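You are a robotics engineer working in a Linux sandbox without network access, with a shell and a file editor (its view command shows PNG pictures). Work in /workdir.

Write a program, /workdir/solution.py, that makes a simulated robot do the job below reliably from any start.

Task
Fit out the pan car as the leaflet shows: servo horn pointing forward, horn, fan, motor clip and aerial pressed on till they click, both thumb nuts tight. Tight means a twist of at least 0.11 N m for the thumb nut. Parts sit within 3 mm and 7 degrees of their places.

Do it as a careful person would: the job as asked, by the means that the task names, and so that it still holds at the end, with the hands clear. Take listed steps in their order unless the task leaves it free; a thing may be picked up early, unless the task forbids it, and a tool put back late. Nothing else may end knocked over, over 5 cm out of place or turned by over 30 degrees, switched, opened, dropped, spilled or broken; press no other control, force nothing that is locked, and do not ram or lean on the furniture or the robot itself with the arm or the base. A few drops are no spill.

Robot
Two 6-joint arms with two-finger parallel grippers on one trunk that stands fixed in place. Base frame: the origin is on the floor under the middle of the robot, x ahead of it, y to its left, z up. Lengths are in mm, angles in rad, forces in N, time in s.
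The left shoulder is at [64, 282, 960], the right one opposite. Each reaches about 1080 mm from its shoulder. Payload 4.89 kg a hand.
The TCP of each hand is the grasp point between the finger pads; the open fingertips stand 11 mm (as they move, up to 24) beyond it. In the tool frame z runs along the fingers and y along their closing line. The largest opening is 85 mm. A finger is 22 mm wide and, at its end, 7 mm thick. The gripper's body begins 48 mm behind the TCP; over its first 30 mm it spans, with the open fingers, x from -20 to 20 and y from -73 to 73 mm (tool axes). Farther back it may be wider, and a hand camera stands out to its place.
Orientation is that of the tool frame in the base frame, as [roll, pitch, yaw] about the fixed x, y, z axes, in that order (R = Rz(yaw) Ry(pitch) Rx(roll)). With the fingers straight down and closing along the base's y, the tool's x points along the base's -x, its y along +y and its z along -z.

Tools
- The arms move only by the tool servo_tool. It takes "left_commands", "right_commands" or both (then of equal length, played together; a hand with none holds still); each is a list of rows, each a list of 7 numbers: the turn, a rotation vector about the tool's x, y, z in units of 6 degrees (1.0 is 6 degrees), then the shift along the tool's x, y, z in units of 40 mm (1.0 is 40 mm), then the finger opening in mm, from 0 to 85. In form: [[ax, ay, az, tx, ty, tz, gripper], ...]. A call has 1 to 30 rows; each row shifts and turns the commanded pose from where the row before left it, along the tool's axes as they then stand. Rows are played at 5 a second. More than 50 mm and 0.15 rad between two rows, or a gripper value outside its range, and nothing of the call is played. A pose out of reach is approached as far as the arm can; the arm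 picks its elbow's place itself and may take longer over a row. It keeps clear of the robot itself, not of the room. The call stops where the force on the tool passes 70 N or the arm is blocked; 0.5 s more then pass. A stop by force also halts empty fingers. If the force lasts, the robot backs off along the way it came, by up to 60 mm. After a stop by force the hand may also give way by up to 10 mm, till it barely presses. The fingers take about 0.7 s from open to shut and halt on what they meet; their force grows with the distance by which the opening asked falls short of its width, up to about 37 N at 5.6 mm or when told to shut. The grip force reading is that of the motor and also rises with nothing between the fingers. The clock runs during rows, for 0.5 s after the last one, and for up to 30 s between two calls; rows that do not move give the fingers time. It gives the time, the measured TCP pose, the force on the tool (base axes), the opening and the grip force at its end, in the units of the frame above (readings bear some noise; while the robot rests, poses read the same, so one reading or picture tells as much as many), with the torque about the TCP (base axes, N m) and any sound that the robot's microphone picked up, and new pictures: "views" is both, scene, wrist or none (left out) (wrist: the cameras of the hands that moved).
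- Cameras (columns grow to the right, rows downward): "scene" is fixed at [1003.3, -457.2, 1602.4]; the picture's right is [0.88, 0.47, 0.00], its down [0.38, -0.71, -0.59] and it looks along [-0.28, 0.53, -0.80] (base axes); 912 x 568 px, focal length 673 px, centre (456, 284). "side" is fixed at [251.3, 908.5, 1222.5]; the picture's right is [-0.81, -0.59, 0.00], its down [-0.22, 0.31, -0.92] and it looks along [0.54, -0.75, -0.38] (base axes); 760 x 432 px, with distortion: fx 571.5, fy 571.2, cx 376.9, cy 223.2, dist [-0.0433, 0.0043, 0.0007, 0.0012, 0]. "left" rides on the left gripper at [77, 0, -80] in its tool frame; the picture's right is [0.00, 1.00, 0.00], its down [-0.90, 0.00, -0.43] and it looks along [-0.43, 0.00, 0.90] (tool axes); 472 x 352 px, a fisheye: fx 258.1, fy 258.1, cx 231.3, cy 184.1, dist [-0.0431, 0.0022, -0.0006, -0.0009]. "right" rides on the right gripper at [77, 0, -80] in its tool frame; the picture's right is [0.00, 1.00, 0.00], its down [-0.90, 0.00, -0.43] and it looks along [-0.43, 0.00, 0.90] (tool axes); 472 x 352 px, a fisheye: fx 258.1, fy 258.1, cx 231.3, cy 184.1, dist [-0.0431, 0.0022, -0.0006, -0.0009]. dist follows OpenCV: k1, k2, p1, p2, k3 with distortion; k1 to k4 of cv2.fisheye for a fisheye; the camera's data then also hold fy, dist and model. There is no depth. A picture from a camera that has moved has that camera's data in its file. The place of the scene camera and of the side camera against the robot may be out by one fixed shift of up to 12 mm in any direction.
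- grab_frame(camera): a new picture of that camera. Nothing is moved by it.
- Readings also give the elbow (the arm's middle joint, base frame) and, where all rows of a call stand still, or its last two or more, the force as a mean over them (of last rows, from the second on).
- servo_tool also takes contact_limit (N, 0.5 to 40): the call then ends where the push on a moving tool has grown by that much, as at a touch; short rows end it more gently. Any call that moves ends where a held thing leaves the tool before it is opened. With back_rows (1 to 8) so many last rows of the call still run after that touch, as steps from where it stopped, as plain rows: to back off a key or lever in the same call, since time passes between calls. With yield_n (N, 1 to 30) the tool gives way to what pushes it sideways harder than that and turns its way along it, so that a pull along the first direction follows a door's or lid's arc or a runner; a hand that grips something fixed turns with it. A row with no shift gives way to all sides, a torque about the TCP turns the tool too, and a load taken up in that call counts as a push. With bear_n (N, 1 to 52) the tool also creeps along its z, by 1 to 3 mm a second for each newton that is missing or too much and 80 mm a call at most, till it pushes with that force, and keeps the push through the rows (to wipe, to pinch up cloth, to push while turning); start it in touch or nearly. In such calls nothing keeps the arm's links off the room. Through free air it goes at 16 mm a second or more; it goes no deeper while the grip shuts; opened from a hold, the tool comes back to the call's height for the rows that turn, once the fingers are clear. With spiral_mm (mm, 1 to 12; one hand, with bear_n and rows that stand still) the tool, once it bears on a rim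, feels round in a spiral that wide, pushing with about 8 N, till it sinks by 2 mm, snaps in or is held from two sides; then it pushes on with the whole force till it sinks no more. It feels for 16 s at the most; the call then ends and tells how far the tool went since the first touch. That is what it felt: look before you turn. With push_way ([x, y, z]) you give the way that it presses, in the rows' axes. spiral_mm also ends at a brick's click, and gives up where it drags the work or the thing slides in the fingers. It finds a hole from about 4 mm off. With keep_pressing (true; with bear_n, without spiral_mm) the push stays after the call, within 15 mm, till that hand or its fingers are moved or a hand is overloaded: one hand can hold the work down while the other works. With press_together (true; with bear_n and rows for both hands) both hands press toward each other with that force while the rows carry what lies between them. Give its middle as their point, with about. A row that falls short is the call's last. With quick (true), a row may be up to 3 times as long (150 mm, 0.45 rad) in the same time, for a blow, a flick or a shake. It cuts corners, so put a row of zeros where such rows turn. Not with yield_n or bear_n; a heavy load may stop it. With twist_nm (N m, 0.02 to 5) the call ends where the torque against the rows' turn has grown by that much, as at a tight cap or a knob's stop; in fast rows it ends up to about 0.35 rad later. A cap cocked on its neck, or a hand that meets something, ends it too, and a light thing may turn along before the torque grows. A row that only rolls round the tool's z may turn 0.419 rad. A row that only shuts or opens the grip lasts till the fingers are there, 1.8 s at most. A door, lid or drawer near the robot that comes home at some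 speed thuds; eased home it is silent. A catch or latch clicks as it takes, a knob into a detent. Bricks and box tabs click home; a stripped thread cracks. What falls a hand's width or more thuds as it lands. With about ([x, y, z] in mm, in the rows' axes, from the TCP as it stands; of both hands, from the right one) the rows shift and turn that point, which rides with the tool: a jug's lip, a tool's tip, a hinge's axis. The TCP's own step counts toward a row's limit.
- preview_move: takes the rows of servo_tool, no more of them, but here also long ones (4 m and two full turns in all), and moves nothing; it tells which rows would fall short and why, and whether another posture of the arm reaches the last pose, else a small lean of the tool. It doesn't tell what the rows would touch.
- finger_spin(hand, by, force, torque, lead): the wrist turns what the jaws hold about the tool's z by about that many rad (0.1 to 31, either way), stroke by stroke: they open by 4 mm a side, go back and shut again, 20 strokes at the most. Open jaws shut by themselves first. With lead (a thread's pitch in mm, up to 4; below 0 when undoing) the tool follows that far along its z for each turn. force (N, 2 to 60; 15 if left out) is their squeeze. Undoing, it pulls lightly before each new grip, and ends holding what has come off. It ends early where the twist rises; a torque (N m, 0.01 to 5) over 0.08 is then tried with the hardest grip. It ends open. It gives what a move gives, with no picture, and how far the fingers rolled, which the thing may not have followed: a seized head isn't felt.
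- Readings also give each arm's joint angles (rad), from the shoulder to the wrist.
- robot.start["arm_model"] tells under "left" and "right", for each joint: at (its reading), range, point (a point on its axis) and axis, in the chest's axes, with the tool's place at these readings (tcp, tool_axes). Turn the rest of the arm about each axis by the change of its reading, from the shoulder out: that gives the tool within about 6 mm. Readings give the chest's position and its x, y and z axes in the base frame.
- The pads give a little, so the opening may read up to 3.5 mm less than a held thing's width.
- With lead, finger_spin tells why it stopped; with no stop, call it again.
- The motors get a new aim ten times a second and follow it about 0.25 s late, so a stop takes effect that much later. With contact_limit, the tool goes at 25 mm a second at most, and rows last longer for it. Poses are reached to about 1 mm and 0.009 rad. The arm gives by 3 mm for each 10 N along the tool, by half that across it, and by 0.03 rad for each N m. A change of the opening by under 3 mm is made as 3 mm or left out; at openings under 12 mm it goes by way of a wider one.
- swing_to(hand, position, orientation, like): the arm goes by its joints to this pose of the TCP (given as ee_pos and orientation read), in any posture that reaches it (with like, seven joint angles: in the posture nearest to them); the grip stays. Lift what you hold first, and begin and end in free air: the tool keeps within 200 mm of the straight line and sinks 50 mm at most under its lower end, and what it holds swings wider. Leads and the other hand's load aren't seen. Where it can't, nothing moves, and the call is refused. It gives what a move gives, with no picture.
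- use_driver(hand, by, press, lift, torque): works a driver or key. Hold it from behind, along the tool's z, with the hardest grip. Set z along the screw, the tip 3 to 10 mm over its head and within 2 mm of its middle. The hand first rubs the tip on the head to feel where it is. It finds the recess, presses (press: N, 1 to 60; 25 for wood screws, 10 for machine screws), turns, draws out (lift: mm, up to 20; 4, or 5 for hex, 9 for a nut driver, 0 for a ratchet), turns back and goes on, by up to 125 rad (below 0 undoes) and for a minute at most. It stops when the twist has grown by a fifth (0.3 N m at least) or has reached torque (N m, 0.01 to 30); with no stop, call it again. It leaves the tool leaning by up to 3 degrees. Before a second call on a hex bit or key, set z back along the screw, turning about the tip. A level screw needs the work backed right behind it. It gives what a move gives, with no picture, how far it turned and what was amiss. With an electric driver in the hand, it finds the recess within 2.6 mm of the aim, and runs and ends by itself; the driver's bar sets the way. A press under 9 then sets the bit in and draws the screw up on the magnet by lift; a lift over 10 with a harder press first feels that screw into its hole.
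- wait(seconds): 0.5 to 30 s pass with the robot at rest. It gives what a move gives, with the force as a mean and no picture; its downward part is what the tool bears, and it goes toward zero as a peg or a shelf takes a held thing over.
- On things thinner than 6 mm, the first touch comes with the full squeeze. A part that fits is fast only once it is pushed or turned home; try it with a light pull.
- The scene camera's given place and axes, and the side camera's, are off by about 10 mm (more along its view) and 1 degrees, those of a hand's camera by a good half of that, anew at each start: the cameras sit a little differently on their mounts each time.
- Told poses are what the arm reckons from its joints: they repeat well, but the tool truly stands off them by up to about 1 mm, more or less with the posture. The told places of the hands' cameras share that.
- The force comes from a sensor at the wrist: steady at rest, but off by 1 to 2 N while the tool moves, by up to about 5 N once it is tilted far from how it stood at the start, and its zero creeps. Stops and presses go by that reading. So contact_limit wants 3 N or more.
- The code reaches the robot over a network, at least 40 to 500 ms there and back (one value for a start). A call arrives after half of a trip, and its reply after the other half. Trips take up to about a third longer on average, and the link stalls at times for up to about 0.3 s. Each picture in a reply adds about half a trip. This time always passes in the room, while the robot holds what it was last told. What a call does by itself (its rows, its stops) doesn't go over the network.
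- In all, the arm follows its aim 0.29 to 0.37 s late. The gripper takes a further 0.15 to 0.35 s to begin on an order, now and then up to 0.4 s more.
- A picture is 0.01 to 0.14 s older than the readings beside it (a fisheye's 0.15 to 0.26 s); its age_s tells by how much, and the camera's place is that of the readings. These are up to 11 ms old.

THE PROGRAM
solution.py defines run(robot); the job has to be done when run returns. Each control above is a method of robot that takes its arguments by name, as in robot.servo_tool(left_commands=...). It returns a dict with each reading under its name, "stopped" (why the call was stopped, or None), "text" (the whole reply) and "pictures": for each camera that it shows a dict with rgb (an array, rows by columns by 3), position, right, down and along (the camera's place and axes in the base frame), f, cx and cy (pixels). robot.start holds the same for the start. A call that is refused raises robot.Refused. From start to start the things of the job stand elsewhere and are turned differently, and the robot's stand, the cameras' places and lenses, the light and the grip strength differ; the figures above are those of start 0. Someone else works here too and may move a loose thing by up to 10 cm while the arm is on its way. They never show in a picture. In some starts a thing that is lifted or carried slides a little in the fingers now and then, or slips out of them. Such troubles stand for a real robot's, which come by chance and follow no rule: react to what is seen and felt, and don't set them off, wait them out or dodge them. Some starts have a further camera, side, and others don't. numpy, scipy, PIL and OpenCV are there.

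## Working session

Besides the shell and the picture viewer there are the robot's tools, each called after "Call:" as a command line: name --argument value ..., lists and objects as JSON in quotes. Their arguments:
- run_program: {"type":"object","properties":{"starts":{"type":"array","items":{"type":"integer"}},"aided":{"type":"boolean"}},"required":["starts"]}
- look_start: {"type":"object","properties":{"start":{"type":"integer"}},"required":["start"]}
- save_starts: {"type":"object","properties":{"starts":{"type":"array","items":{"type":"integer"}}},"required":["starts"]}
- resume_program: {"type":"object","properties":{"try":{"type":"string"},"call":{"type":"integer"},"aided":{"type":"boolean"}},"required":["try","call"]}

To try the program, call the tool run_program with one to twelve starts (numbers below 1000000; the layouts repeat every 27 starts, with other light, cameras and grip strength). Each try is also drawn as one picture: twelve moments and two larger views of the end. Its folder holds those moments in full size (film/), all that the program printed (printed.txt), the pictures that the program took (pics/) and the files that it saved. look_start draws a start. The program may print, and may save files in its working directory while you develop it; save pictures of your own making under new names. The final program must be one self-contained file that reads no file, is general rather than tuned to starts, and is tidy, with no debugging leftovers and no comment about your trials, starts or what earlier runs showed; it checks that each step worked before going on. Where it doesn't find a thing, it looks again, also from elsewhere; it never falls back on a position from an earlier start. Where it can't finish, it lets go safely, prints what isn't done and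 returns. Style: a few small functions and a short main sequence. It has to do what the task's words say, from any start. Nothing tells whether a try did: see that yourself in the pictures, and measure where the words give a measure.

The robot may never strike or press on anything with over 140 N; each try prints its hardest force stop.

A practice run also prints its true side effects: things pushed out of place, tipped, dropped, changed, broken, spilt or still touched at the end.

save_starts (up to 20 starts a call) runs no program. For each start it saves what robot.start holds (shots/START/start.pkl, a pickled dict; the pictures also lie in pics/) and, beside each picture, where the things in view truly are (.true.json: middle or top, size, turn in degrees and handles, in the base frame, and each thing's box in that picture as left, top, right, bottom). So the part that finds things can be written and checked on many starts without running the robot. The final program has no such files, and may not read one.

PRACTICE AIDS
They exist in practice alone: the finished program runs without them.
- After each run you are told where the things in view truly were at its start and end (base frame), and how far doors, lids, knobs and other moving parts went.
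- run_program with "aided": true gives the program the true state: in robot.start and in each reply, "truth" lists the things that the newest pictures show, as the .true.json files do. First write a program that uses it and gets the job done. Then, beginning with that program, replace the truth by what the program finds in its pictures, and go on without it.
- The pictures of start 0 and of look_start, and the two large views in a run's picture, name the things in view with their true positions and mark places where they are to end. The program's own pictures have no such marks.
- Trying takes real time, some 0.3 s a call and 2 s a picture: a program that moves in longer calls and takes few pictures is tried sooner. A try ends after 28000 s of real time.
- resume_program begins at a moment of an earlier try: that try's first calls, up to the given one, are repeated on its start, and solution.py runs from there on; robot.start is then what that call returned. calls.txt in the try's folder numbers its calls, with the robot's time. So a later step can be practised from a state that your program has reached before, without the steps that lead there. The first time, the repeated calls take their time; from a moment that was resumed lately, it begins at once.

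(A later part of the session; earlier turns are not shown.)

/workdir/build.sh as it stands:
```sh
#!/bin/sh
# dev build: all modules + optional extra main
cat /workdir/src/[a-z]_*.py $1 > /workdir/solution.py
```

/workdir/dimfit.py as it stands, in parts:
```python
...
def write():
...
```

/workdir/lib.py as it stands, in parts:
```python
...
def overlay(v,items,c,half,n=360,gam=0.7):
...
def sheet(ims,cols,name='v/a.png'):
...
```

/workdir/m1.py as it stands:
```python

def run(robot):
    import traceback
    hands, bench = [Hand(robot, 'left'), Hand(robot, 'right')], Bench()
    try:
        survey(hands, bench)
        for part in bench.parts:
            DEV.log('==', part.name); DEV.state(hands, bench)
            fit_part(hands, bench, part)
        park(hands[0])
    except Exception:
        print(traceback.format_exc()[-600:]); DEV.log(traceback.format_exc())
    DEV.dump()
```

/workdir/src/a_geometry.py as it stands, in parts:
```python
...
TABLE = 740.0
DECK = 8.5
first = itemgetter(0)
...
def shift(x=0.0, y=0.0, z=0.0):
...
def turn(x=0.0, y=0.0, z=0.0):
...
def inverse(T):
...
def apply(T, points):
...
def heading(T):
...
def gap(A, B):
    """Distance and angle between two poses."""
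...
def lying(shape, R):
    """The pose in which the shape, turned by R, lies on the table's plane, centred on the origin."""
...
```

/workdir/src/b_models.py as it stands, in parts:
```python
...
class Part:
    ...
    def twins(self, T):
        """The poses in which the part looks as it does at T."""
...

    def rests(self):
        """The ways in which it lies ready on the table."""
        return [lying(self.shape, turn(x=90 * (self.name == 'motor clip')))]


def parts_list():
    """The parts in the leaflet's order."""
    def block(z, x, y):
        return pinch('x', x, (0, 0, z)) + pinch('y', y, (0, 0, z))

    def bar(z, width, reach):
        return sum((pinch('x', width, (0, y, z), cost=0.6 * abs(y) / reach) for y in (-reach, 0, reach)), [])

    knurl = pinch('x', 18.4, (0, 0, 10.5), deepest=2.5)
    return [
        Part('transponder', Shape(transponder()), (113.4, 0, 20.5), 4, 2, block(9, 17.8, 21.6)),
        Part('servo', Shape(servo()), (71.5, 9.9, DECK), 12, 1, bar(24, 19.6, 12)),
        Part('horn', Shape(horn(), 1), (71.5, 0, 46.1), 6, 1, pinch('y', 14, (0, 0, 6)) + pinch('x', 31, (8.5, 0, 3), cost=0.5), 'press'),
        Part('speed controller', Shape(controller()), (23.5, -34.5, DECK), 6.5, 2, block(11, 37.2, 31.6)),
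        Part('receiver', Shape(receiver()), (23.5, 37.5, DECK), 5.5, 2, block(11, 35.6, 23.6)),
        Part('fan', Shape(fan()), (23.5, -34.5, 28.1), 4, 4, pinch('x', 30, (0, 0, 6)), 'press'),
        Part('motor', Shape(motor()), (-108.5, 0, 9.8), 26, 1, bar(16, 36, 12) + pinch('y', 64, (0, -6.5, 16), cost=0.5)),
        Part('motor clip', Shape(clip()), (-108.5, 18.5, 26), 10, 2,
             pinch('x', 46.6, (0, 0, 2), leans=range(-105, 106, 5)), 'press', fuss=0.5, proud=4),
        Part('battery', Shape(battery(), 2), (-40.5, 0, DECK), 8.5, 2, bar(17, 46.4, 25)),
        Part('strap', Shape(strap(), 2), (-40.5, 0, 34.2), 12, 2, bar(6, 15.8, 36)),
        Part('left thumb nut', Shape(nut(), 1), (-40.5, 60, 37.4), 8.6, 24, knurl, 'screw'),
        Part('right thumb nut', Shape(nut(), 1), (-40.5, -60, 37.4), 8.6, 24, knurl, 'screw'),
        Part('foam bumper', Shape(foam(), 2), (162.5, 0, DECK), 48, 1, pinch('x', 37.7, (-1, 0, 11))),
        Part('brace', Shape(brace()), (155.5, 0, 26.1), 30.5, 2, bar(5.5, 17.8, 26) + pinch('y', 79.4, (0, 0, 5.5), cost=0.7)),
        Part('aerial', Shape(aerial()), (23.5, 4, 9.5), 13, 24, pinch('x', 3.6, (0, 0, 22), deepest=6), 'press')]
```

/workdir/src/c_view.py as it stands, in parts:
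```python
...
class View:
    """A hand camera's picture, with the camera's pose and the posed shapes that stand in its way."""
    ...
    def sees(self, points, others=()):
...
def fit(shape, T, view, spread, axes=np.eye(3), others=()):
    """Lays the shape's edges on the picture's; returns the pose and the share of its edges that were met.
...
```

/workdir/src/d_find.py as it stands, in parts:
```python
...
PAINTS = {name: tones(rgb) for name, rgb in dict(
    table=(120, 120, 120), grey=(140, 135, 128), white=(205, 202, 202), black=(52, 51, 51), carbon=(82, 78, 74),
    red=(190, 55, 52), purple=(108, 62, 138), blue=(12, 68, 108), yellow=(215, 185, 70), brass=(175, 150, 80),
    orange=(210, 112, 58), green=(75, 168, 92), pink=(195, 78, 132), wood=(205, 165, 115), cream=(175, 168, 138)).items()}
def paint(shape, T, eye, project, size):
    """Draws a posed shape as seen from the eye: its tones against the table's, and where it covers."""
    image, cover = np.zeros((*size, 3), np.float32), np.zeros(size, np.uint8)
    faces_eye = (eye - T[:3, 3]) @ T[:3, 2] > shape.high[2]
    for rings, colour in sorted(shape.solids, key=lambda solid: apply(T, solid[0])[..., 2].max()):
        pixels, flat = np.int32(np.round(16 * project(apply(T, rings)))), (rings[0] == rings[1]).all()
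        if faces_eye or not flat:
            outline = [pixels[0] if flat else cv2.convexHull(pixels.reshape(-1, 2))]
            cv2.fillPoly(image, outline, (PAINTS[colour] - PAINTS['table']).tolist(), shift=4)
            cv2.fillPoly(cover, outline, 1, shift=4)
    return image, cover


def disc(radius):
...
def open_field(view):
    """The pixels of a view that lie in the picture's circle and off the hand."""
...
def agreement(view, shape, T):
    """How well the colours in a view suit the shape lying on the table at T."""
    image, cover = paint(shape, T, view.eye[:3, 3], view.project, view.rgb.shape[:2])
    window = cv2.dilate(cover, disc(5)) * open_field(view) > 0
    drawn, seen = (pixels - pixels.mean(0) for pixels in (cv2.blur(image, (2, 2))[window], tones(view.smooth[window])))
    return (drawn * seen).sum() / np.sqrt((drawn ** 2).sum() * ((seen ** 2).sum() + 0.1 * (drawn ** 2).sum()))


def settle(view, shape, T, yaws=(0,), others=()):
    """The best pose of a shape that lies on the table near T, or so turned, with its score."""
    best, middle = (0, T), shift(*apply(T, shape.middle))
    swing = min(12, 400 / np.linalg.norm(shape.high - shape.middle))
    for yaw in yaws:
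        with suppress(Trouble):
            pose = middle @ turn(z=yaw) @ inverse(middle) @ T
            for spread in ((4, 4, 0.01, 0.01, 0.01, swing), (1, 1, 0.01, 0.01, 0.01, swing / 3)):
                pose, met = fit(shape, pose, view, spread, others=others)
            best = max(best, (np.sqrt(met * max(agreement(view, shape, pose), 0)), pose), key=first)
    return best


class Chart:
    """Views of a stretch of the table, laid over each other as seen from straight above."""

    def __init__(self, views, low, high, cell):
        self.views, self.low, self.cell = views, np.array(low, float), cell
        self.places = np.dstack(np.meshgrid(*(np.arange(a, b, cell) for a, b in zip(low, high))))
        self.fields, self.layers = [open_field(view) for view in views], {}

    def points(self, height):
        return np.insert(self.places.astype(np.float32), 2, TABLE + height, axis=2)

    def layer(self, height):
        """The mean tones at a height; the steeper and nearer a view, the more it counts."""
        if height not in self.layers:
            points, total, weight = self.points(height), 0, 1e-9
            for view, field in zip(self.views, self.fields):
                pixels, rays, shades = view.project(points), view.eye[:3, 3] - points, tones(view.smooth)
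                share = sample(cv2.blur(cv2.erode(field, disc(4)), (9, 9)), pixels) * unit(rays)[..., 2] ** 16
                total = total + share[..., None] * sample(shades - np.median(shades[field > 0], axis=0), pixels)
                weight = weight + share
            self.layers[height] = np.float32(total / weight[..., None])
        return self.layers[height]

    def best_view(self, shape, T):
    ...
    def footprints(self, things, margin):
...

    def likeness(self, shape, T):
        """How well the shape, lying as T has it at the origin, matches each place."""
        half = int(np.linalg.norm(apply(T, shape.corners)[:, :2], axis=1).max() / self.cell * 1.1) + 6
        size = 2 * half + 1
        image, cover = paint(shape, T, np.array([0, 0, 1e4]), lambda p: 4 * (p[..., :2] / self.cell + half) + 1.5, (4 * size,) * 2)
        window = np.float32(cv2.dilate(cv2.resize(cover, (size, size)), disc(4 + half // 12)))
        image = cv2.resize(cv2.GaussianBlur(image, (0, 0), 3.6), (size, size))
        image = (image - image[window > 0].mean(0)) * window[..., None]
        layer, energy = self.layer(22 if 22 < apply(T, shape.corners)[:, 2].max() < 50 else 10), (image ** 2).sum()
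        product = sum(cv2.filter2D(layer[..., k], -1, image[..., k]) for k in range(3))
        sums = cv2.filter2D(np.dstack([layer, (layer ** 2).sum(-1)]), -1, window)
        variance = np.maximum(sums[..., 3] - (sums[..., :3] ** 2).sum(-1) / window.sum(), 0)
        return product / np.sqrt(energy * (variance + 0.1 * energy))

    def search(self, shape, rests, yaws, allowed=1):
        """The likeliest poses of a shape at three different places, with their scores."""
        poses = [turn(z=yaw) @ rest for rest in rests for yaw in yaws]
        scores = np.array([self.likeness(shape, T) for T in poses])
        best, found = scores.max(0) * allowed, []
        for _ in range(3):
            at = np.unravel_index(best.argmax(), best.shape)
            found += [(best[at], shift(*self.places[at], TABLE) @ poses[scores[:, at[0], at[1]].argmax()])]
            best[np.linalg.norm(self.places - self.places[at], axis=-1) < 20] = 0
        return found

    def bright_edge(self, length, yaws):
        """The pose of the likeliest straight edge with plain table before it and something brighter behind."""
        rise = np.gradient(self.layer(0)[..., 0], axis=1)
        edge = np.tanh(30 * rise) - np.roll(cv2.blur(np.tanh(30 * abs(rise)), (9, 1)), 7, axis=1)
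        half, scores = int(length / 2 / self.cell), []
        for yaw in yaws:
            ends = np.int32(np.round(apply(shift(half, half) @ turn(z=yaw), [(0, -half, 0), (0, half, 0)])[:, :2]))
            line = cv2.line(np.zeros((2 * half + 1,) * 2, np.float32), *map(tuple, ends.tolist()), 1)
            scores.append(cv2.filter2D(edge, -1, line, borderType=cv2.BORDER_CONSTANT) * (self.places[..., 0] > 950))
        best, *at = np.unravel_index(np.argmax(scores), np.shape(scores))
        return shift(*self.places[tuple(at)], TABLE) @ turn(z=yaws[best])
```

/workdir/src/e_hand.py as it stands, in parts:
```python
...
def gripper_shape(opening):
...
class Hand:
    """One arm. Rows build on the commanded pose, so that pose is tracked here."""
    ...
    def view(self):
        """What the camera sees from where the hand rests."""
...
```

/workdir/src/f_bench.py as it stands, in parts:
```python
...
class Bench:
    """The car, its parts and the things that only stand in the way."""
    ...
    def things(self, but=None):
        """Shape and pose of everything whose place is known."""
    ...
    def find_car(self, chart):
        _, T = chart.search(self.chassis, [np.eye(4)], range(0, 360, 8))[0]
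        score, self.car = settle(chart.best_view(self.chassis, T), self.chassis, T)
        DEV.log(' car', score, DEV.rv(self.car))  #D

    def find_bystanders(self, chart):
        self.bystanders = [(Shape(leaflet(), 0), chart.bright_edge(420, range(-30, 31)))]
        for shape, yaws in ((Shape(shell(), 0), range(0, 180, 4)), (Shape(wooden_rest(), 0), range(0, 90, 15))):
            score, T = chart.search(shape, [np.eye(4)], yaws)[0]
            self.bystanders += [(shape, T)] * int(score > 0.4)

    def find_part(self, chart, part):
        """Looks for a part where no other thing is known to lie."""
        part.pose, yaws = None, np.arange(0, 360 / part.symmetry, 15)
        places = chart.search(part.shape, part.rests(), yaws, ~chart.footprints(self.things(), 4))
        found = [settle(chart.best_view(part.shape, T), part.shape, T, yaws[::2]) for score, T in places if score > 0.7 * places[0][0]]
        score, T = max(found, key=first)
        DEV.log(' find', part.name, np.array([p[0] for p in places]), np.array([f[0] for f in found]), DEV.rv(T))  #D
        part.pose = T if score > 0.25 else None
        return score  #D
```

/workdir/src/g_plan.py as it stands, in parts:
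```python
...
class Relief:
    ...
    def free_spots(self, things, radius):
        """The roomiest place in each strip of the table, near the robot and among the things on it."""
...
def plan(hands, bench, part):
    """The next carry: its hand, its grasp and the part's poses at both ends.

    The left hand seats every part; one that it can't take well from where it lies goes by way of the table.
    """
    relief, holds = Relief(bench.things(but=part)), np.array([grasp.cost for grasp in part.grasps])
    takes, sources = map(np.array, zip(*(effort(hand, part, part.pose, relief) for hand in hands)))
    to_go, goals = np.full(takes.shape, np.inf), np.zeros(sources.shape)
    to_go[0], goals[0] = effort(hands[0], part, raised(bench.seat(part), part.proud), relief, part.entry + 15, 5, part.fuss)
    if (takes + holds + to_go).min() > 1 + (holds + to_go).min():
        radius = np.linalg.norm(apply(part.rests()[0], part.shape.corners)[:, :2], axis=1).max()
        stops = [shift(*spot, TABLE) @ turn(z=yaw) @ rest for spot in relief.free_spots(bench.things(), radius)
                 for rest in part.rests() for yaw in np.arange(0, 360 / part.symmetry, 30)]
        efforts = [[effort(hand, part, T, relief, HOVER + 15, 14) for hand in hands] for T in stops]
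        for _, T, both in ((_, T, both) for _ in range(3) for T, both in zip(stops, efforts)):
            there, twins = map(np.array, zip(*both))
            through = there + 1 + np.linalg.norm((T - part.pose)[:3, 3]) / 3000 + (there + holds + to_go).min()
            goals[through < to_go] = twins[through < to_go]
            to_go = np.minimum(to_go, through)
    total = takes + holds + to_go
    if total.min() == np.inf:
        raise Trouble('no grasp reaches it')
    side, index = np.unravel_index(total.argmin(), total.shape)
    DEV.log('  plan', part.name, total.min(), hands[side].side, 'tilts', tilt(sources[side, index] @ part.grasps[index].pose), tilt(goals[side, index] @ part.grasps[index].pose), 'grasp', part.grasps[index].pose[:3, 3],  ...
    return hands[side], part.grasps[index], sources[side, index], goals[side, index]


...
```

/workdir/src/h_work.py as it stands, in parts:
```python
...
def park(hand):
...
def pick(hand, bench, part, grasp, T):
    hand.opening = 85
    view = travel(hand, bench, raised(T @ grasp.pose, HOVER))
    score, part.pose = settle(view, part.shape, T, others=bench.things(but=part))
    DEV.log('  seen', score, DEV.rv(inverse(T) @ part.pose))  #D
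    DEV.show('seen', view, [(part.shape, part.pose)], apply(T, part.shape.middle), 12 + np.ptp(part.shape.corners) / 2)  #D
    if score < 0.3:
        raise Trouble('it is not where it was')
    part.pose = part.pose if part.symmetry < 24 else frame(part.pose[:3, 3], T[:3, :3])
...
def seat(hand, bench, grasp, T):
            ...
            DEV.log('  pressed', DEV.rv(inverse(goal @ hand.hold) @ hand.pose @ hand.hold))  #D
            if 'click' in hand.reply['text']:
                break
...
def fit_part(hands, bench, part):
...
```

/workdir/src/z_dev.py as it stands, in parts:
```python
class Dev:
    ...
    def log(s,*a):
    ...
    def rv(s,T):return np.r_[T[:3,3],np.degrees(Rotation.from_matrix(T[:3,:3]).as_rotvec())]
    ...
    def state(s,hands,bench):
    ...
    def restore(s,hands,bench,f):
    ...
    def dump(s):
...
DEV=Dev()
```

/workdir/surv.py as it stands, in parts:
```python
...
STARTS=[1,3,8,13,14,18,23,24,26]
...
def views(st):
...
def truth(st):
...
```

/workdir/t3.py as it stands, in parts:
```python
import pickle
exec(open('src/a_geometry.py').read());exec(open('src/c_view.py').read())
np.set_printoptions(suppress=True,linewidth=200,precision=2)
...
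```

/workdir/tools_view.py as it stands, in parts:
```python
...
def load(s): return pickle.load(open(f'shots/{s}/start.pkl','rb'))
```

View /workdir/v/a.png

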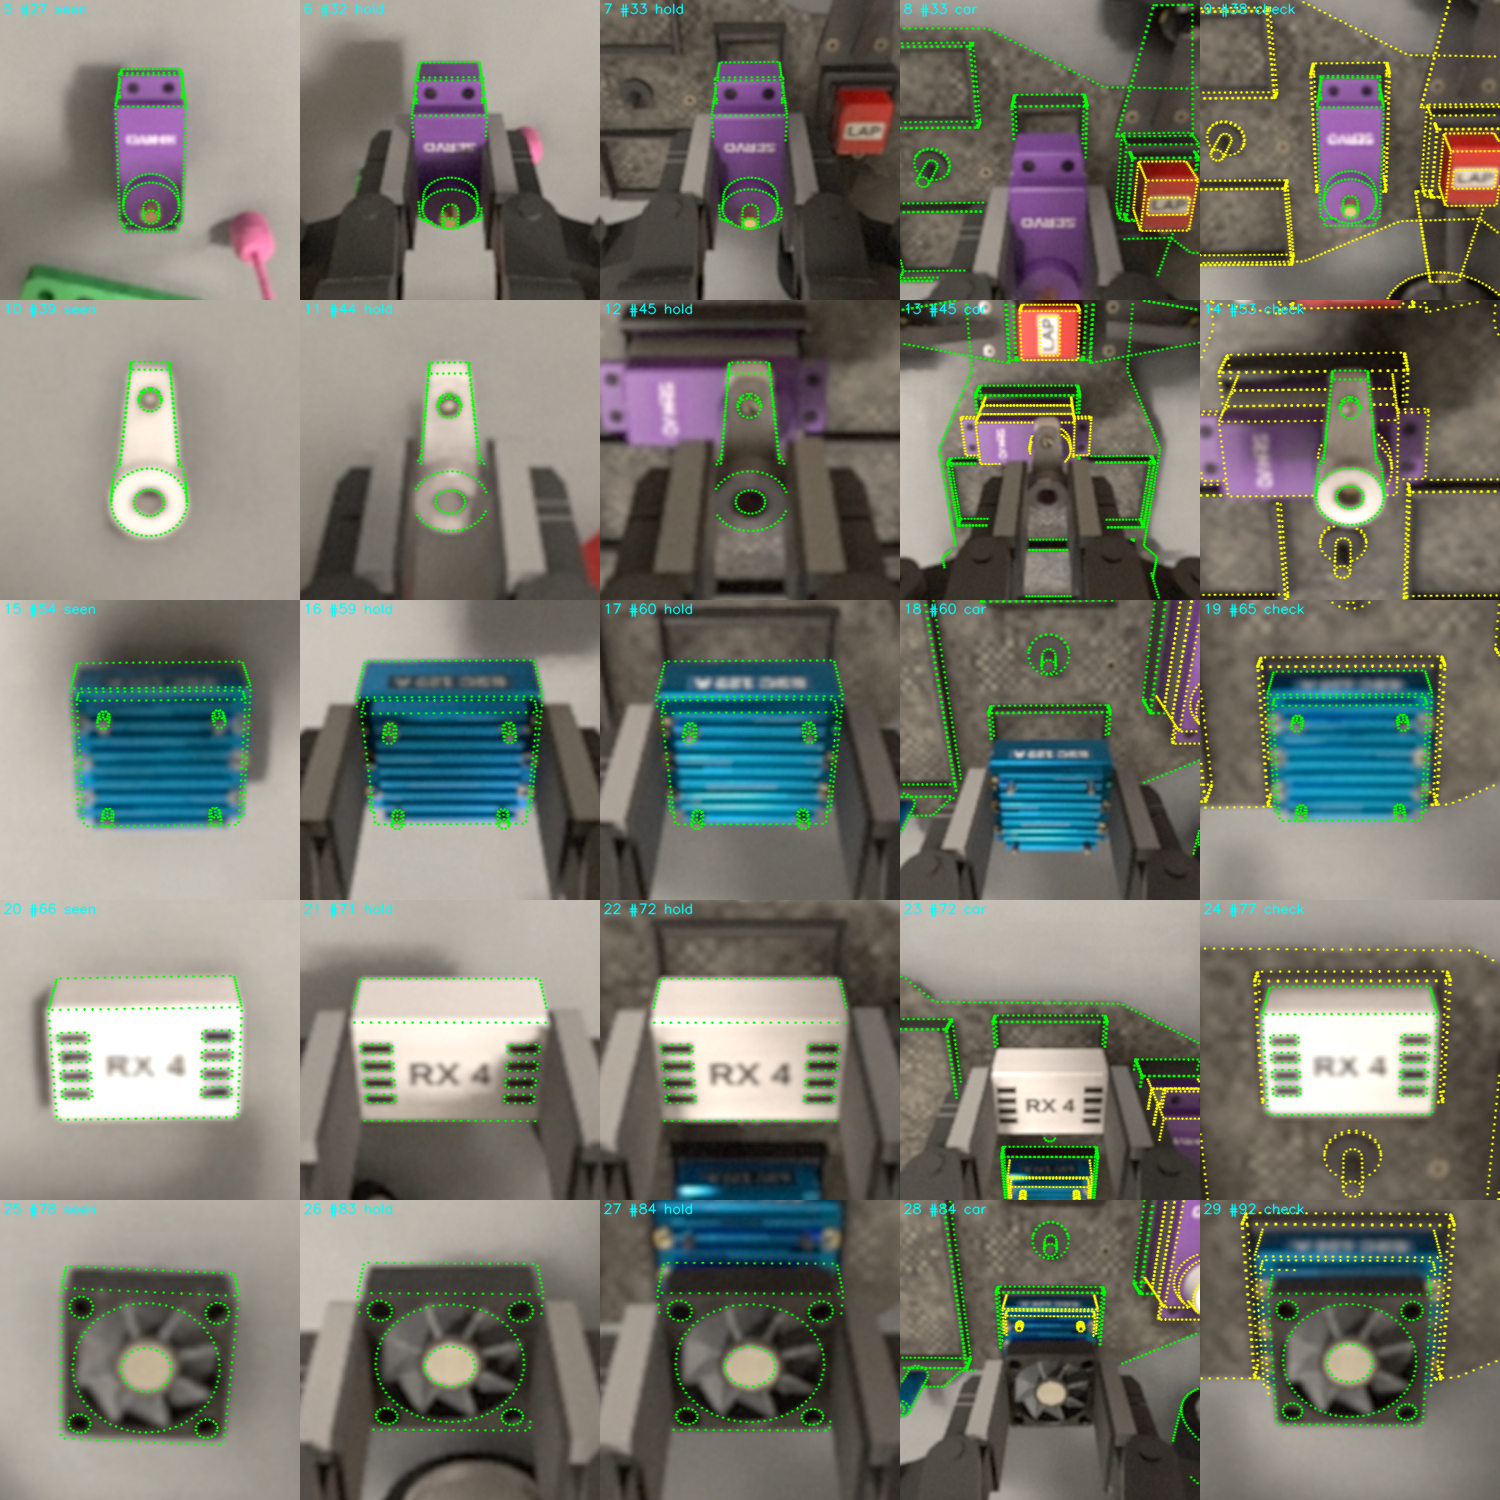

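```bash
cd /workdir && export OMP_NUM_THREADS=1
cat >> surv.py <<'EOF'
def kept(run,tag=None):
    d=sorted(glob.glob(f'/workdir/runs/*{run}*'))[-1];out=[]
    for k in pickle.load(open(d+'/views.pkl','rb')):
        if tag in(None,k['tag']):
            v=View(k['picture'],k['eye'],[(gripper_shape(k.get('width',85)),k['pose'])]);v.k=k;out.append(v)
    return out
EOF
cat > t15.py <<'EOF'
from surv import *
V=kept('010_start22','survey');P={p.name:p for p in parts_list()};ims=[]
for n,T in truth(22):
    if n in('motor','nut'):
        sh=P.get(n,P['left thumb nut']).shape
        vs=sorted(V,key=lambda v:-v.sees(apply(T,sh.corners)).mean()/np.linalg.norm(v.eye[:3,3]-T[:3,3]))[:5]
        for v in vs:
            ims.append(overlay(v,[(sh,T)] if v.sees(T[None,:3,3])[0] else [],T[:3,3]+(0,0,10),55 if n=='motor' else 25,300))
            try:print(n,v.eye[:3,3],'%.2f'%agreement(v,sh,T),'%.2f'%settle(v,sh,T)[0])
            except Exception as e:print(e)
sheet(ims,5)
EOF
python3 t15.py
```

```text
motor [ 696.42 -252.44 1029.75] 0.68 0.22
motor [ 696.29  -52.6  1030.03] 0.58 0.00
motor [ 842.99 -252.71  983.2 ] 0.82 0.68
motor [ 693.69  119.88 1033.95] 0.47 0.00
motor [842.75 -52.67 983.16] 0.40 0.54
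nut [842.75 -52.67 983.16] 0.69 0.61
nut [ 842.99 -252.71  983.2 ] 0.65 0.61
nut [838.87 120.16 986.34] 0.48 0.58
nut [ 696.29  -52.6  1030.03] 0.64 0.70
nut [ 693.69  119.88 1033.95] 0.64 0.61
nut [ 696.42 -252.44 1029.75] 0.05 0.16
nut [ 696.29  -52.6  1030.03] 0.54 0.60
nut [842.75 -52.67 983.16] nan 0.00
nut [ 842.99 -252.71  983.2 ] nan 0.00
nut [ 693.69  119.88 1033.95] nan 0.00src:544: RuntimeWarning: Mean of empty slice.
numpy/_core/_methods.py:136: RuntimeWarning: invalid value encountered in divide
  ret = um.true_divide(
src:545: RuntimeWarning: invalid value encountered in scalar divide
```

View /workdir/v/a.png

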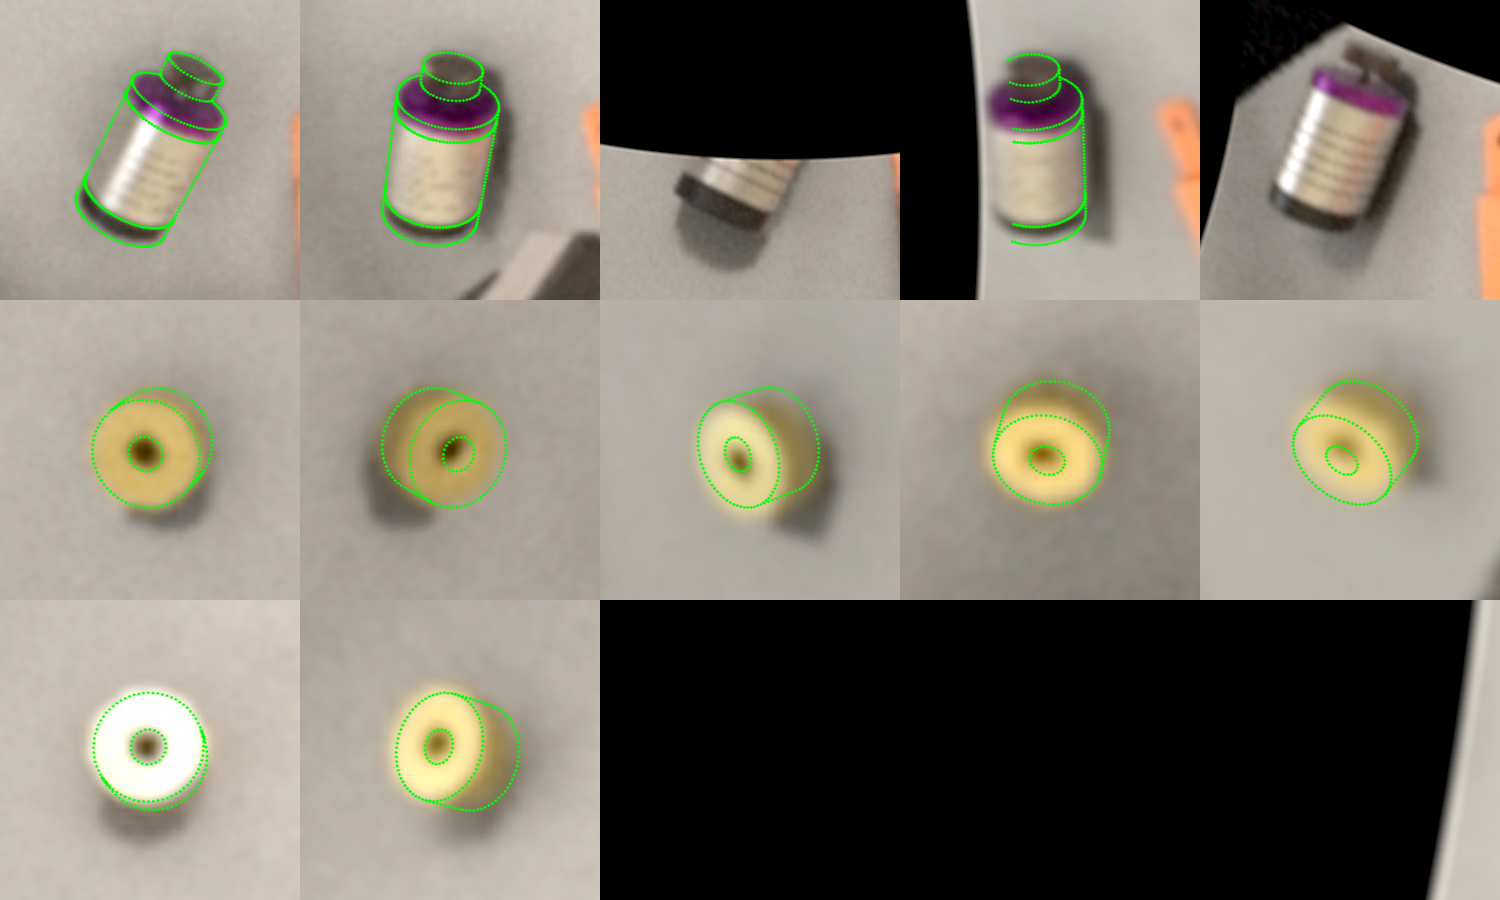

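```bash
cd /workdir && export OMP_NUM_THREADS=1 && python3 - <<'EOF'
s=open('src/d_find.py').read()
a=s.index("def settle(view");b=s.index("class Chart:")
s=s[:a]+'''def settle(view, shape, T, others=()):
    """The pose of a shape that lies on the table close to T, with a score for how well it suits the view."""
    swing, results = min(6, 300 / np.linalg.norm(shape.high - shape.middle)), [(0, T)]
    for play in (2.5, 0.8):
        with suppress(Trouble):
            pose, _ = fit(shape, T, view, (play, play, 0.01, 0.01, 0.01, swing), others=others)
            pose, met = fit(shape, pose, view, (0.8, 0.8, 0.01, 0.01, 0.01, swing / 3), others=others)
            results.append((np.sqrt(met * max(agreement(view, shape, pose), 0)), pose))
    return max(results, key=first)


'''+s[b:]
a=s.index("    def likeness(self");b=s.index("    def bright_edge(")
s=s[:a]+'''    def likeness(self, shape, T):
        """How well the shape, lying as T has it at the origin, matches each place."""
        corners = apply(T, shape.corners)
        height = 22 if 22 < corners[:, 2].max() < 50 else 10

        def flatten(points):
            return (points[..., :2] - (points[..., 2:] - height) * self.slant[:2]) / self.cell

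        half = int(abs(flatten(corners)).max() * 1.1) + 6
        size = 2 * half + 1
        image, cover = paint(shape, T, 1e4 * self.slant, lambda points: 4 * (flatten(points) + half) + 1.5, (4 * size,) * 2)
        window = np.float32(cv2.dilate(cv2.resize(cover, (size, size)), disc(4 + half // 12)))
        image = cv2.resize(cv2.GaussianBlur(image, (0, 0), 3.6), (size, size))
        image = (image - image[window > 0].mean(0)) * window[..., None]
        layer, energy = self.layer(height), (image ** 2).sum()
        product = sum(cv2.filter2D(layer[..., k], -1, image[..., k]) for k in range(3))
        sums = cv2.filter2D(np.dstack([layer, (layer ** 2).sum(-1)]), -1, window)
        variance = np.maximum(sums[..., 3] - (sums[..., :3] ** 2).sum(-1) / window.sum(), 0)
        return product / np.sqrt(energy * (variance + 0.1 * energy))

    def search(self, shape, rests, yaws, allowed=1):
        """The few likeliest, clearly different poses of a shape, with their scores."""
        poses = [turn(z=yaw) @ rest for rest in rests for yaw in yaws]
        scores, found = np.array([self.likeness(shape, T) * allowed for T in poses]), []
        for _ in range(5):
            index, *at = np.unravel_index(scores.argmax(), scores.shape)
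            place = self.places[tuple(at)]
            found += [(scores.max(), shift(*place, TABLE) @ poses[index])]
            alike = np.array([gap(T, poses[index])[1] < 50 for T in poses])
            scores[alike[:, None, None] & (np.linalg.norm(self.places - place, axis=-1) < 25)] = 0
        return [(score, T) for score, T in found if score >= 0.75 * found[0][0]]

'''+s[b:]
s=s.replace('''        self.fields, self.layers = [open_field(view) for view in views], {}
''','''        self.fields, self.layers = [open_field(view) for view in views], {}
        ray = views[0].eye[:3, 3] - (*self.places.mean((0, 1)), TABLE + 10)
        self.slant = ray / ray[2] if len(views) == 1 else np.array([0, 0, 1.0])
''').replace("self.layers[height] = np.float32(total / weight[..., None])","self.layers[height] = np.float32(total / weight[..., None])").replace("0, 1e-9\n","0, 1e-12\n")
s=s.replace("brass=(175, 150, 80)","brass=(220, 190, 120)").replace("grey=(140, 135, 128)","grey=(150, 145, 135)")
s=s.replace("""    window = cv2.dilate(cover, disc(5)) * open_field(view) > 0
""","""    window = cv2.dilate(cover, disc(5)) * open_field(view) > 0
    if not cover[window].any():
        return 0
""")
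open('src/d_find.py','w').write(s)
s=open('src/f_bench.py').read()
a=s.index("    def find_part(")
s=s[:a]+'''    def find_part(self, chart, part):
        """Looks for a part where no other thing is known to lie."""
        others = self.things(but=part)
        places = chart.search(part.shape, part.rests(), np.arange(0, 360 / part.symmetry, 12), ~chart.footprints(others, 2))
        found = [settle(chart.best_view(part.shape, T), part.shape, T, others) for _, T in places]
        score, T = max(found, key=first)
        DEV.log(' find', part.name, np.array([p[0] for p in places]), np.array([f[0] for f in found]), DEV.rv(T))  #D
        part.pose = T if score > 0.3 else None
'''
open('src/f_bench.py','w').write(s)
s=open('src/a_geometry.py').read()
s=s.replace("DECK = 8.5","DECK = 8.8")
open('src/a_geometry.py','w').write(s)
s=open('src/b_models.py').read()
s=s.replace("(71.5, 0, 46.1)","(71.5, 0, 47.4)").replace("(23.5, -34.5, 28.1)","(23.5, -34.5, 29)")
open('src/b_models.py','w').write(s)
EOF
cat > t14.py <<'EOF'
from surv import *
logs=[]
DEV.log=lambda *a:logs.append(a)
for st in (STARTS+[22])[int(sys.argv[1])::2]:
    t=time.time();V=views(st) if st!=22 else kept('010_start22','survey');C=Chart(V,(590,-420),(1200,800),2);TR=truth(st);out=[];B=Bench()
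    C4=Chart(V,(590,-420),(1240,860),4)
    B.find_bystanders(C4);B.find_car(C4);T=[T for n,T in TR if n=='car'][0]
    out.append('car %.2f %.1f,%.1f'%(logs[-1][1],*gap(B.car,T)))
    for p in sorted(B.parts,key=lambda p:(p.name=='foam bumper',-np.ptp(p.shape.corners))):
        B.find_part(C,p);f=logs[-1][3]
        tw=[W for n,T in TR if p.name.endswith(n) for W in p.twins(T)]
        g=min((gap(W,p.pose) for W in tw),key=lambda g:round(g[0]/5)*1000+g[1]) if p.pose is not None else (99,99)
        out.append(p.name.split()[-1][:5]+' '+'/'.join('%d'%(100*s) for s in f)+(' BAD %d,%d'%g if g[0]>3 or g[1]>8 else ''))
    print(st,'%.0fs'%(time.time()-t),' | '.join(out),flush=True)
EOF
python3 t14.py 0 > v/o1.txt 2>&1 & python3 t14.py 1 > v/o2.txt 2>&1; wait; cat v/o1.txt v/o2.txt | sort -n
```

```text
1 36s car 0.45 1.0,0.0 | strap 66/66/50 | batte 51 | aeria 60 | brace 63 | motor 31 | servo 44/46 | clip 63 | contr 36/50/36 | recei 59/59/20/13/9 | horn 52/32 | fan 51/51 | trans 51 | nut 67/57 | nut 57 | bumpe 66/27/29/19/36
3 40s car 0.47 0.7,0.5 | strap 60/35/41 | batte 45 | aeria 51 | brace 65 | motor 48/27/15/24/30 | servo 45/47 | clip 66 | contr 56/44/42 | recei 62/33/62/1 | horn 64 | fan 47/46 | trans 57/33 | nut 66/68 | nut 66 | bumpe 50/36/29/20/24
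8 36s car 0.45 0.7,0.5 | strap 65/45/41 | batte 42 | aeria 56 | brace 63 | motor 57 | servo 49/46 | clip 71 | contr 54/35 | recei 29/61/61 | horn 65 | fan 48/49 | trans 56/27/30 | nut 62/60 | nut 60 | bumpe 42/29/29/31/18
13 33s car 0.45 1.1,0.2 | strap 66/46/50 | batte 49 | aeria 55 | brace 66 | motor 56/0/6 | servo 39/43 | clip 37/27 BAD 3,70 | contr 51/40/41 | recei 62/30 | horn 60 | fan 50 | trans 49 | nut 56 | nut 62 | bumpe 63/30/28
14 34s car 0.48 0.5,0.0 | strap 73/65/53 | batte 47/7/8 | aeria 62 | brace 75 | motor 57 | servo 42/49 | clip 59 | contr 40/40/45 | recei 65/29 | horn 59/43/0/0 | fan 43 | trans 55 | nut 61/61 | nut 61 | bumpe 63/34/22/13/33
18 34s car 0.50 0.8,0.1 | strap 59/44/42 | batte 45 | aeria 59 | brace 67 | motor 54 | servo 53/49 | clip 35/26/14 BAD 2,83 | contr 49/44/45 | recei 60/1/7/2/19 | horn 34/33/0/0 BAD 5,24 | fan 54/52 | trans 52 | nut 63/57 | nut 57 | bumpe 72/28/30/41/26
22 33s car 0.41 1.0,0.7 | strap 58/45/48 | batte 43/0 | aeria 51 | brace 64 | motor 21 BAD 99,99 | servo 35/41 | clip 63 | contr 46/33/46 | recei 57/30/24 | horn 71/44 | fan 42/41 | trans 48/45 | nut 56 | nut 14/40/11/10/9 | bumpe 42/19/26/26/12
23 33s car 0.45 1.2,0.1 | strap 59/45/43 | batte 50 | aeria 54 | brace 72 | motor 48 | servo 41/37 | clip 71 | contr 55/47/33 | recei 39/27/22 | horn 66 | fan 51 | trans 59/59/33 | nut 64/65 | nut 64 | bumpe 69/30/41/27/28
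24 33s car 0.48 0.4,0.0 | strap 69/61/48 | batte 46 | aeria 58 | brace 64 | motor 40 | servo 40/46 | clip 68 | contr 49/41/34 | recei 56/34/56 | horn 64 | fan 58/58 | trans 53/35/34 | nut 70/63 | nut 63 | bumpe 61/37/26/33/30
26 32s car 0.47 0.8,0.2 | strap 62/51/40 | batte 47 | aeria 68 | brace 75 | motor 55/25 | servo 28/43 | clip 70 | contr 52/37 | recei 58/23 | horn 47/11/4 | fan 50/51 | trans 63/63 | nut 61/64 | nut 61 | bumpe 65/36/52/33/26
```

```bash
cd /workdir && export OMP_NUM_THREADS=1 && python3 - <<'EOF'
s=open('src/f_bench.py').read()
s=s.replace("part.rests(), np.arange(0, 360 / part.symmetry, 12),","part.rests(12),")
s=s.replace("        part.pose = T if score > 0.3 else None\n","        part.pose = T\n        return score\n")
s=s.replace("[np.eye(4)], range(0, 360, 8))","[turn(z=yaw) for yaw in range(0, 360, 8)])").replace("chart.search(shape, [np.eye(4)], yaws)","chart.search(shape, [turn(z=yaw) for yaw in yaws])")
open('src/f_bench.py','w').write(s)
s=open('src/d_find.py').read()
s=s.replace("def search(self, shape, rests, yaws, allowed=1):","def search(self, shape, poses, allowed=1):").replace("        poses = [turn(z=yaw) @ rest for rest in rests for yaw in yaws]\n","")
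open('src/d_find.py','w').write(s)
s=open('src/b_models.py').read()
s=s.replace('''    def rests(self):
        """The ways in which it lies ready on the table."""
        return [lying(self.shape, turn(x=90 * (self.name == 'motor clip')))]
''','''    def rests(self, step):
        """The ways in which it may lie on the table, step degrees apart."""
        rolled = self.name == 'motor clip'
        yaws = np.arange(0, 360 if rolled else 360 / self.symmetry, max(step, 15 * (self.symmetry > 4)))
        return [turn(z=yaw) @ lying(self.shape, turn(x=90 * rolled)) for yaw in yaws]
''')
open('src/b_models.py','w').write(s)
s=open('src/g_plan.py').read()
s=s.replace("part.rests()[0]","part.rests(30)[0]").replace('''        stops = [shift(*spot, TABLE) @ turn(z=yaw) @ rest for spot in relief.free_spots(bench.things(), radius)
                 for rest in part.rests() for yaw in np.arange(0, 360 / part.symmetry, 30)]
''','''        stops = [shift(*spot, TABLE) @ rest for spot in relief.free_spots(bench.things(), radius) for rest in part.rests(30)]
''')
open('src/g_plan.py','w').write(s)
s=open('src/h_work.py').read()
s=s.replace('''    score, part.pose = settle(view, part.shape, T, others=bench.things(but=part))
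''','''    middle = apply(T, part.shape.middle)[:2]
    score = bench.find_part(Chart([view], middle - 90, middle + 90, 1.2), part)
    part.pose = min(part.twins(part.pose), key=lambda twin: gap(twin, T)[1])
''').replace("if score < 0.3:","if score < 0.15 or gap(part.pose, T)[0] > 12:").replace("if 'click' in","if 'snap' in")
open('src/h_work.py','w').write(s)
EOF
./build.sh m1.py
cat > lg.sh <<'EOF'
#!/bin/bash
# lg.sh RUN FROM TO : condensed log
d=$(ls -d runs/*$1* | tail -1)
sed -n "/== $2/,/== ${3:-zzz}/p" $d/dev.txt | grep -v -E "^    #[0-9]+ t[0-9.]+ [lr] [0-9]+  at .* w [0-9.]+ *$" | grep -v -E "contact_limit': 8.* w [0-9.]+ *$" | sed 's/stopped in row . (left hand): touch; the commanded pose now lies on the row.s line, as far along as the tool got//g; s/  */ /g' | cut -c1-${W:-330}
EOF
chmod +x lg.sh
```

```text
(no output)
```

Call:
run_program --starts '[22]'

```text
start 22: the program ran to its end; ended at 262 s after 92 calls; force stops 0; side effects: none; picture: runs/011_start22/film.png
truly, at the start (base frame, mm): pan car chassis middle [848.0, 129.0, 769.0], turned -94.0 degrees; steering servo middle [833.0, 377.0, 761.0], turned 6.0 degrees; radio receiver middle [694.0, 164.0, 748.0], turned 151.0 degrees; speed controller middle [696.0, 70.0, 752.0], turned 170.0 degrees; lap transponder middle [885.0, 352.0, 747.0], turned 158.0 degrees; short race battery middle [690.0, -161.0, 752.0], turned -93.0 degrees; battery strap middle [888.0, -195.0, 745.0], turned -83.0 degrees; foam bumper middle [655.0, 342.0, 749.0], turned 60.0 degrees; bumper brace middle [839.0, 459.0, 744.0], turned 80.0 degrees; brushless motor middle [826.0, -261.0, 758.0], turned 65.0 degrees; servo horn middle [932.0, 392.0, 745.0], turned 37.0 degrees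; cooling fan middle [687.0, 245.0, 745.0], turned -93.0 degrees; motor clip middle [713.0, -93.0, 747.0], turned 75.0 degrees; aerial mast middle [791.0, 417.0, 782.0], turned -60.0 degrees; thumb nut middle [898.0, -115.0, 746.0], turned -112.0 degrees; thumb nut middle [648.0, -279.0, 746.0], turned 154.0 degrees
truly, at the end (base frame, mm): pan car chassis middle [849.0, 129.0, 769.0], turned -94.0 degrees; steering servo middle [843.0, 201.0, 770.0], turned -94.0 degrees; radio receiver middle [813.0, 155.0, 757.0], turned 87.0 degrees; speed controller middle [885.0, 150.0, 761.0], turned -94.0 degrees; lap transponder middle [856.0, 243.0, 767.0], turned 86.0 degrees; short race battery middle [690.0, -161.0, 752.0], turned -93.0 degrees; battery strap middle [888.0, -195.0, 745.0], turned -83.0 degrees; foam bumper middle [655.0, 342.0, 749.0], turned 60.0 degrees; bumper brace middle [839.0, 459.0, 744.0], turned 80.0 degrees; brushless motor middle [826.0, -261.0, 758.0], turned 65.0 degrees; servo horn middle [854.0, 209.0, 792.0], turned -94.0 degrees; cooling fan middle [885.0, 150.0, 774.0], turned -93.0 degrees; motor clip middle [713.0, -93.0, 747.0], turned 75.0 degrees; aerial mast middle [791.0, 417.0, 782.0], turned -60.0 degrees; thumb nut middle [898.0, -115.0, 746.0], turned -112.0 degrees; thumb nut middle [648.0, -279.0, 746.0], turned 154.0 degrees
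Traceback (most recent call last):
  File "solution.py", line 1082, in run
    fit_part(hands, bench, part)
    ~~~~~~~~^^^^^^^^^^^^^^^^^^^^
  File "solution.py", line 1029, in fit_part
    pick(hand, bench, part, grasp, source)
    ~~~~^^^^^^^^^^^^^^^^^^^^^^^^^^^^^^^^^^
  File "solution.py", line 948, in pick
    raise Trouble('it is not where it was')
<run_path>.Trouble: it is not where it was
```

```bash
cd /workdir && W=700 ./lg.sh start22 motor
```

```text
== motor
 plan motor 1.41 right tilts 0.0 0.0 grasp [-0. -0. 26.12] to [645.67 -47.73 740. ]
 find motor [0.7] [0.13] [ 831.26 -264.6 740. 0. -0. -115.46]
 seen 0.13 [ 0.95 0.84 -0. 0. -0. -0.09]
Traceback (most recent call last):
 File "solution.py", line 1082, in run
 fit_part(hands, bench, part)
 ~~~~~~~~^^^^^^^^^^^^^^^^^^^^
 File "solution.py", line 1029, in fit_part
 pick(hand, bench, part, grasp, source)
 ~~~~^^^^^^^^^^^^^^^^^^^^^^^^^^^^^^^^^^
 File "solution.py", line 948, in pick
 raise Trouble('it is not where it was')
<run_path>.Trouble: it is not where it was
```

```bash
cd /workdir && export OMP_NUM_THREADS=1 && cat > t15.py <<'EOF'
from surv import *
V=kept('011_start22','seen');P={p.name:p for p in parts_list()};ims=[]
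v=V[-1];sh=P['motor'].shape;T=[T for n,T in truth(22) if n=='motor'][0];print(T[:3,3],heading(T),v.k['poses'][0][:3,3])
ims=[overlay(v,[],T[:3,3]+(0,0,15),50,500),overlay(v,[(sh,T)],T[:3,3]+(0,0,15),50,500),overlay(v,[(sh,v.k['poses'][0])],T[:3,3]+(0,0,15),50,500)]
print(agreement(v,sh,T),agreement(v,sh,v.k['poses'][0]),fit(sh,T,v,(1,1,.01,.01,.01,2))[1])
sheet(ims,3)
EOF
python3 t15.py
```

```text
[ 831.98 -263.79  740.  ] -115.00000000000003 [ 831.26 -264.6   740.  ]
0.7142472 0.057093818 0.2755252460015647
```

View /workdir/v/a.png

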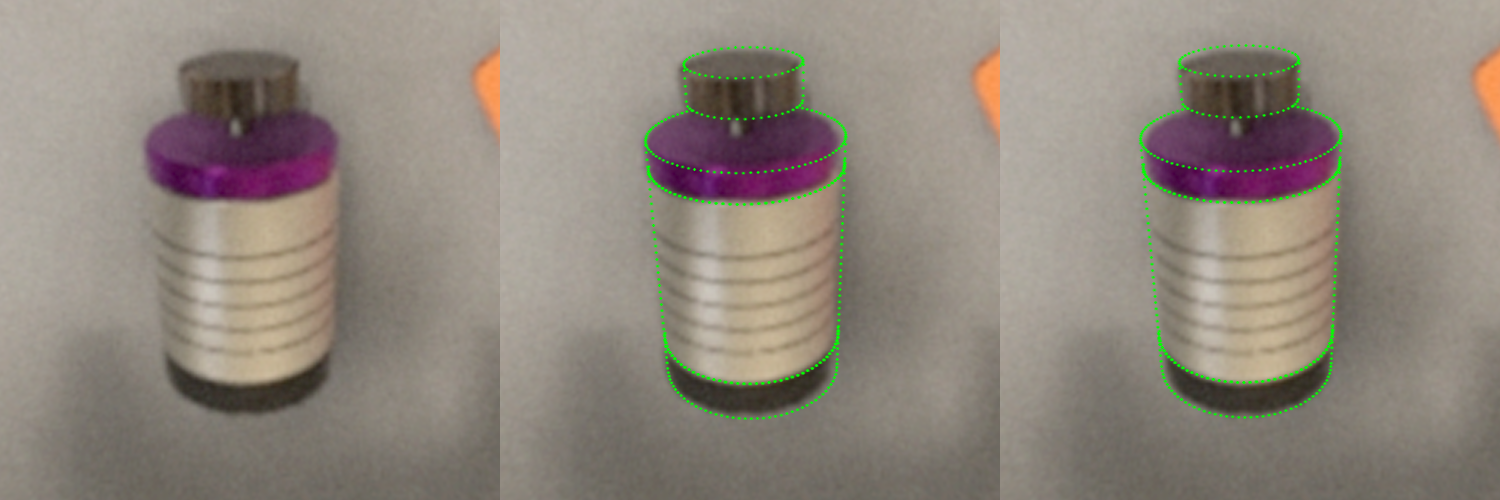

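```bash
cd /workdir && export OMP_NUM_THREADS=1 && python3 - <<'EOF'
s=open('src/d_find.py').read()
s=s.replace('''    faces_eye = (eye - T[:3, 3]) @ T[:3, 2] > shape.high[2]
    for rings, colour in sorted(shape.solids, key=lambda solid: apply(T, solid[0])[..., 2].max()):
''','''    faces_eye = (eye - T[:3, 3]) @ T[:3, 2] > shape.high[2]

    def order(solid):
        corners = apply(T, solid[0]).reshape(-1, 3)
        return round(corners[:, 2].max(), 1), not np.ptp(solid[0][..., 2]), -np.linalg.norm(corners.mean(0) - eye)

    for rings, colour in sorted(shape.solids, key=order):
''')
open('src/d_find.py','w').write(s)
EOF
cat > t15.py <<'EOF'
from surv import *
V=kept('011_start22','seen');P=parts_list()
for v,p in zip(V,P):
    T=v.k['poses'][0];T2,m=fit(p.shape,T,v,(2,2,4,.01,.01,2));print(p.name,DEV.rv(inverse(T)@T2),m,agreement(v,p.shape,T))
V=kept('011_start22','survey')
for n,T in truth(22):
    for p in P:
        if p.name.endswith(n) and n in('battery','strap','motor'):
            for i,v in enumerate(V):
                if v.sees(apply(T,p.shape.corners)).all():
                    T2,m=fit(p.shape,T,v,(3,3,4,.01,.01,2));print(n,i,DEV.rv(inverse(T)@T2),'%.2f'%m)
EOF
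python3 t15.py; grep -n "motor" models_fit.py | head -3
```

```text
transponder [ 0.    0.13 -0.28  0.   -0.   -0.23] 0.5041123814824068 0.8519412
servo [-0.   -0.12 -0.27  0.    0.    0.02] 0.45851649168630537 0.6057654
horn [ 0.47  0.01  0.94  0.    0.   -0.  ] 0.623441406554032 0.7608671
speed controller [ 0.01  0.44 -0.65  0.   -0.    0.02] 0.2914311165218633 0.66526604
receiver [ 0.01 -0.03  0.05  0.    0.    0.01] 0.5341560490931446 0.5640975
fan [ 0.07  1.51 -3.57 -0.    0.   -0.67] 0.3164554720430982 0.6674323
motor [-0.16  1.35 -2.45  0.    0.    0.34] 0.3679074457095612 0.7214375
battery 0 [-0.39 -0.05 -0.63  0.    0.   -0.6 ] 0.57
battery 1 [-0.2  -0.38 -1.44  0.   -0.   -0.46] 0.53
battery 4 [ 0.96  0.23 -0.88  0.   -0.   -0.43] 0.58
strap 0 [ 0.28 -0.38 -1.31 -0.    0.   -0.35] 0.54
strap 1 [ 0.15 -0.59 -1.86 -0.   -0.   -0.28] 0.37
strap 2 [ 1.27 -0.94 -2.21  0.   -0.   -0.27] 0.47
strap 4 [ 0.4  -0.17 -0.92  0.   -0.    0.07] 0.41
motor 0 [-0.67  1.21 -5.08  0.    0.   -0.44] 0.38
motor 1 [ 0.05 -1.34 -2.49  0.   -0.   -1.01] 0.38
36:def motor():
```

```bash
cd /workdir && ls runs/011_start22/state* && tail -3 runs/011_start22/calls.txt | cut -c1-200 && cat > m2.py <<'EOF'

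def run(robot):
    import traceback, pickle, types
    fake = types.SimpleNamespace(start=pickle.load(open('/workdir/shots/0/start.pkl', 'rb')))
    hands, bench = [Hand(fake, 'left'), Hand(fake, 'right')], Bench()
    f, last = open('/workdir/resume.txt').read().split()
    DEV.restore(hands, bench, '/workdir/' + f); DEV.calls = int(f[-7:-4])
    for h in hands:
        h.robot, h.reply = robot, robot.start
    try:
        for part in bench.parts[:int(last)]:
            if not part.fitted:
                DEV.log('==', part.name); DEV.state(hands, bench)
                fit_part(hands, bench, part)
        park(hands[0])
    except Exception:
        print(traceback.format_exc()[-300:]); DEV.log(traceback.format_exc())
    DEV.dump()
EOF
echo "$(ls runs/011_start22/state* | tail -1) 15" > resume.txt; cat resume.txt; ./build.sh m2.py
```

```text
runs/011_start22/state014.pkl
runs/011_start22/state026.pkl
runs/011_start22/state038.pkl
runs/011_start22/state052.pkl
runs/011_start22/state064.pkl
runs/011_start22/state076.pkl
runs/011_start22/state090.pkl
90 248.1 s servo_tool
91 257.9 s servo_tool
92 261.6 s servo_tool
runs/011_start22/state090.pkl 15
```

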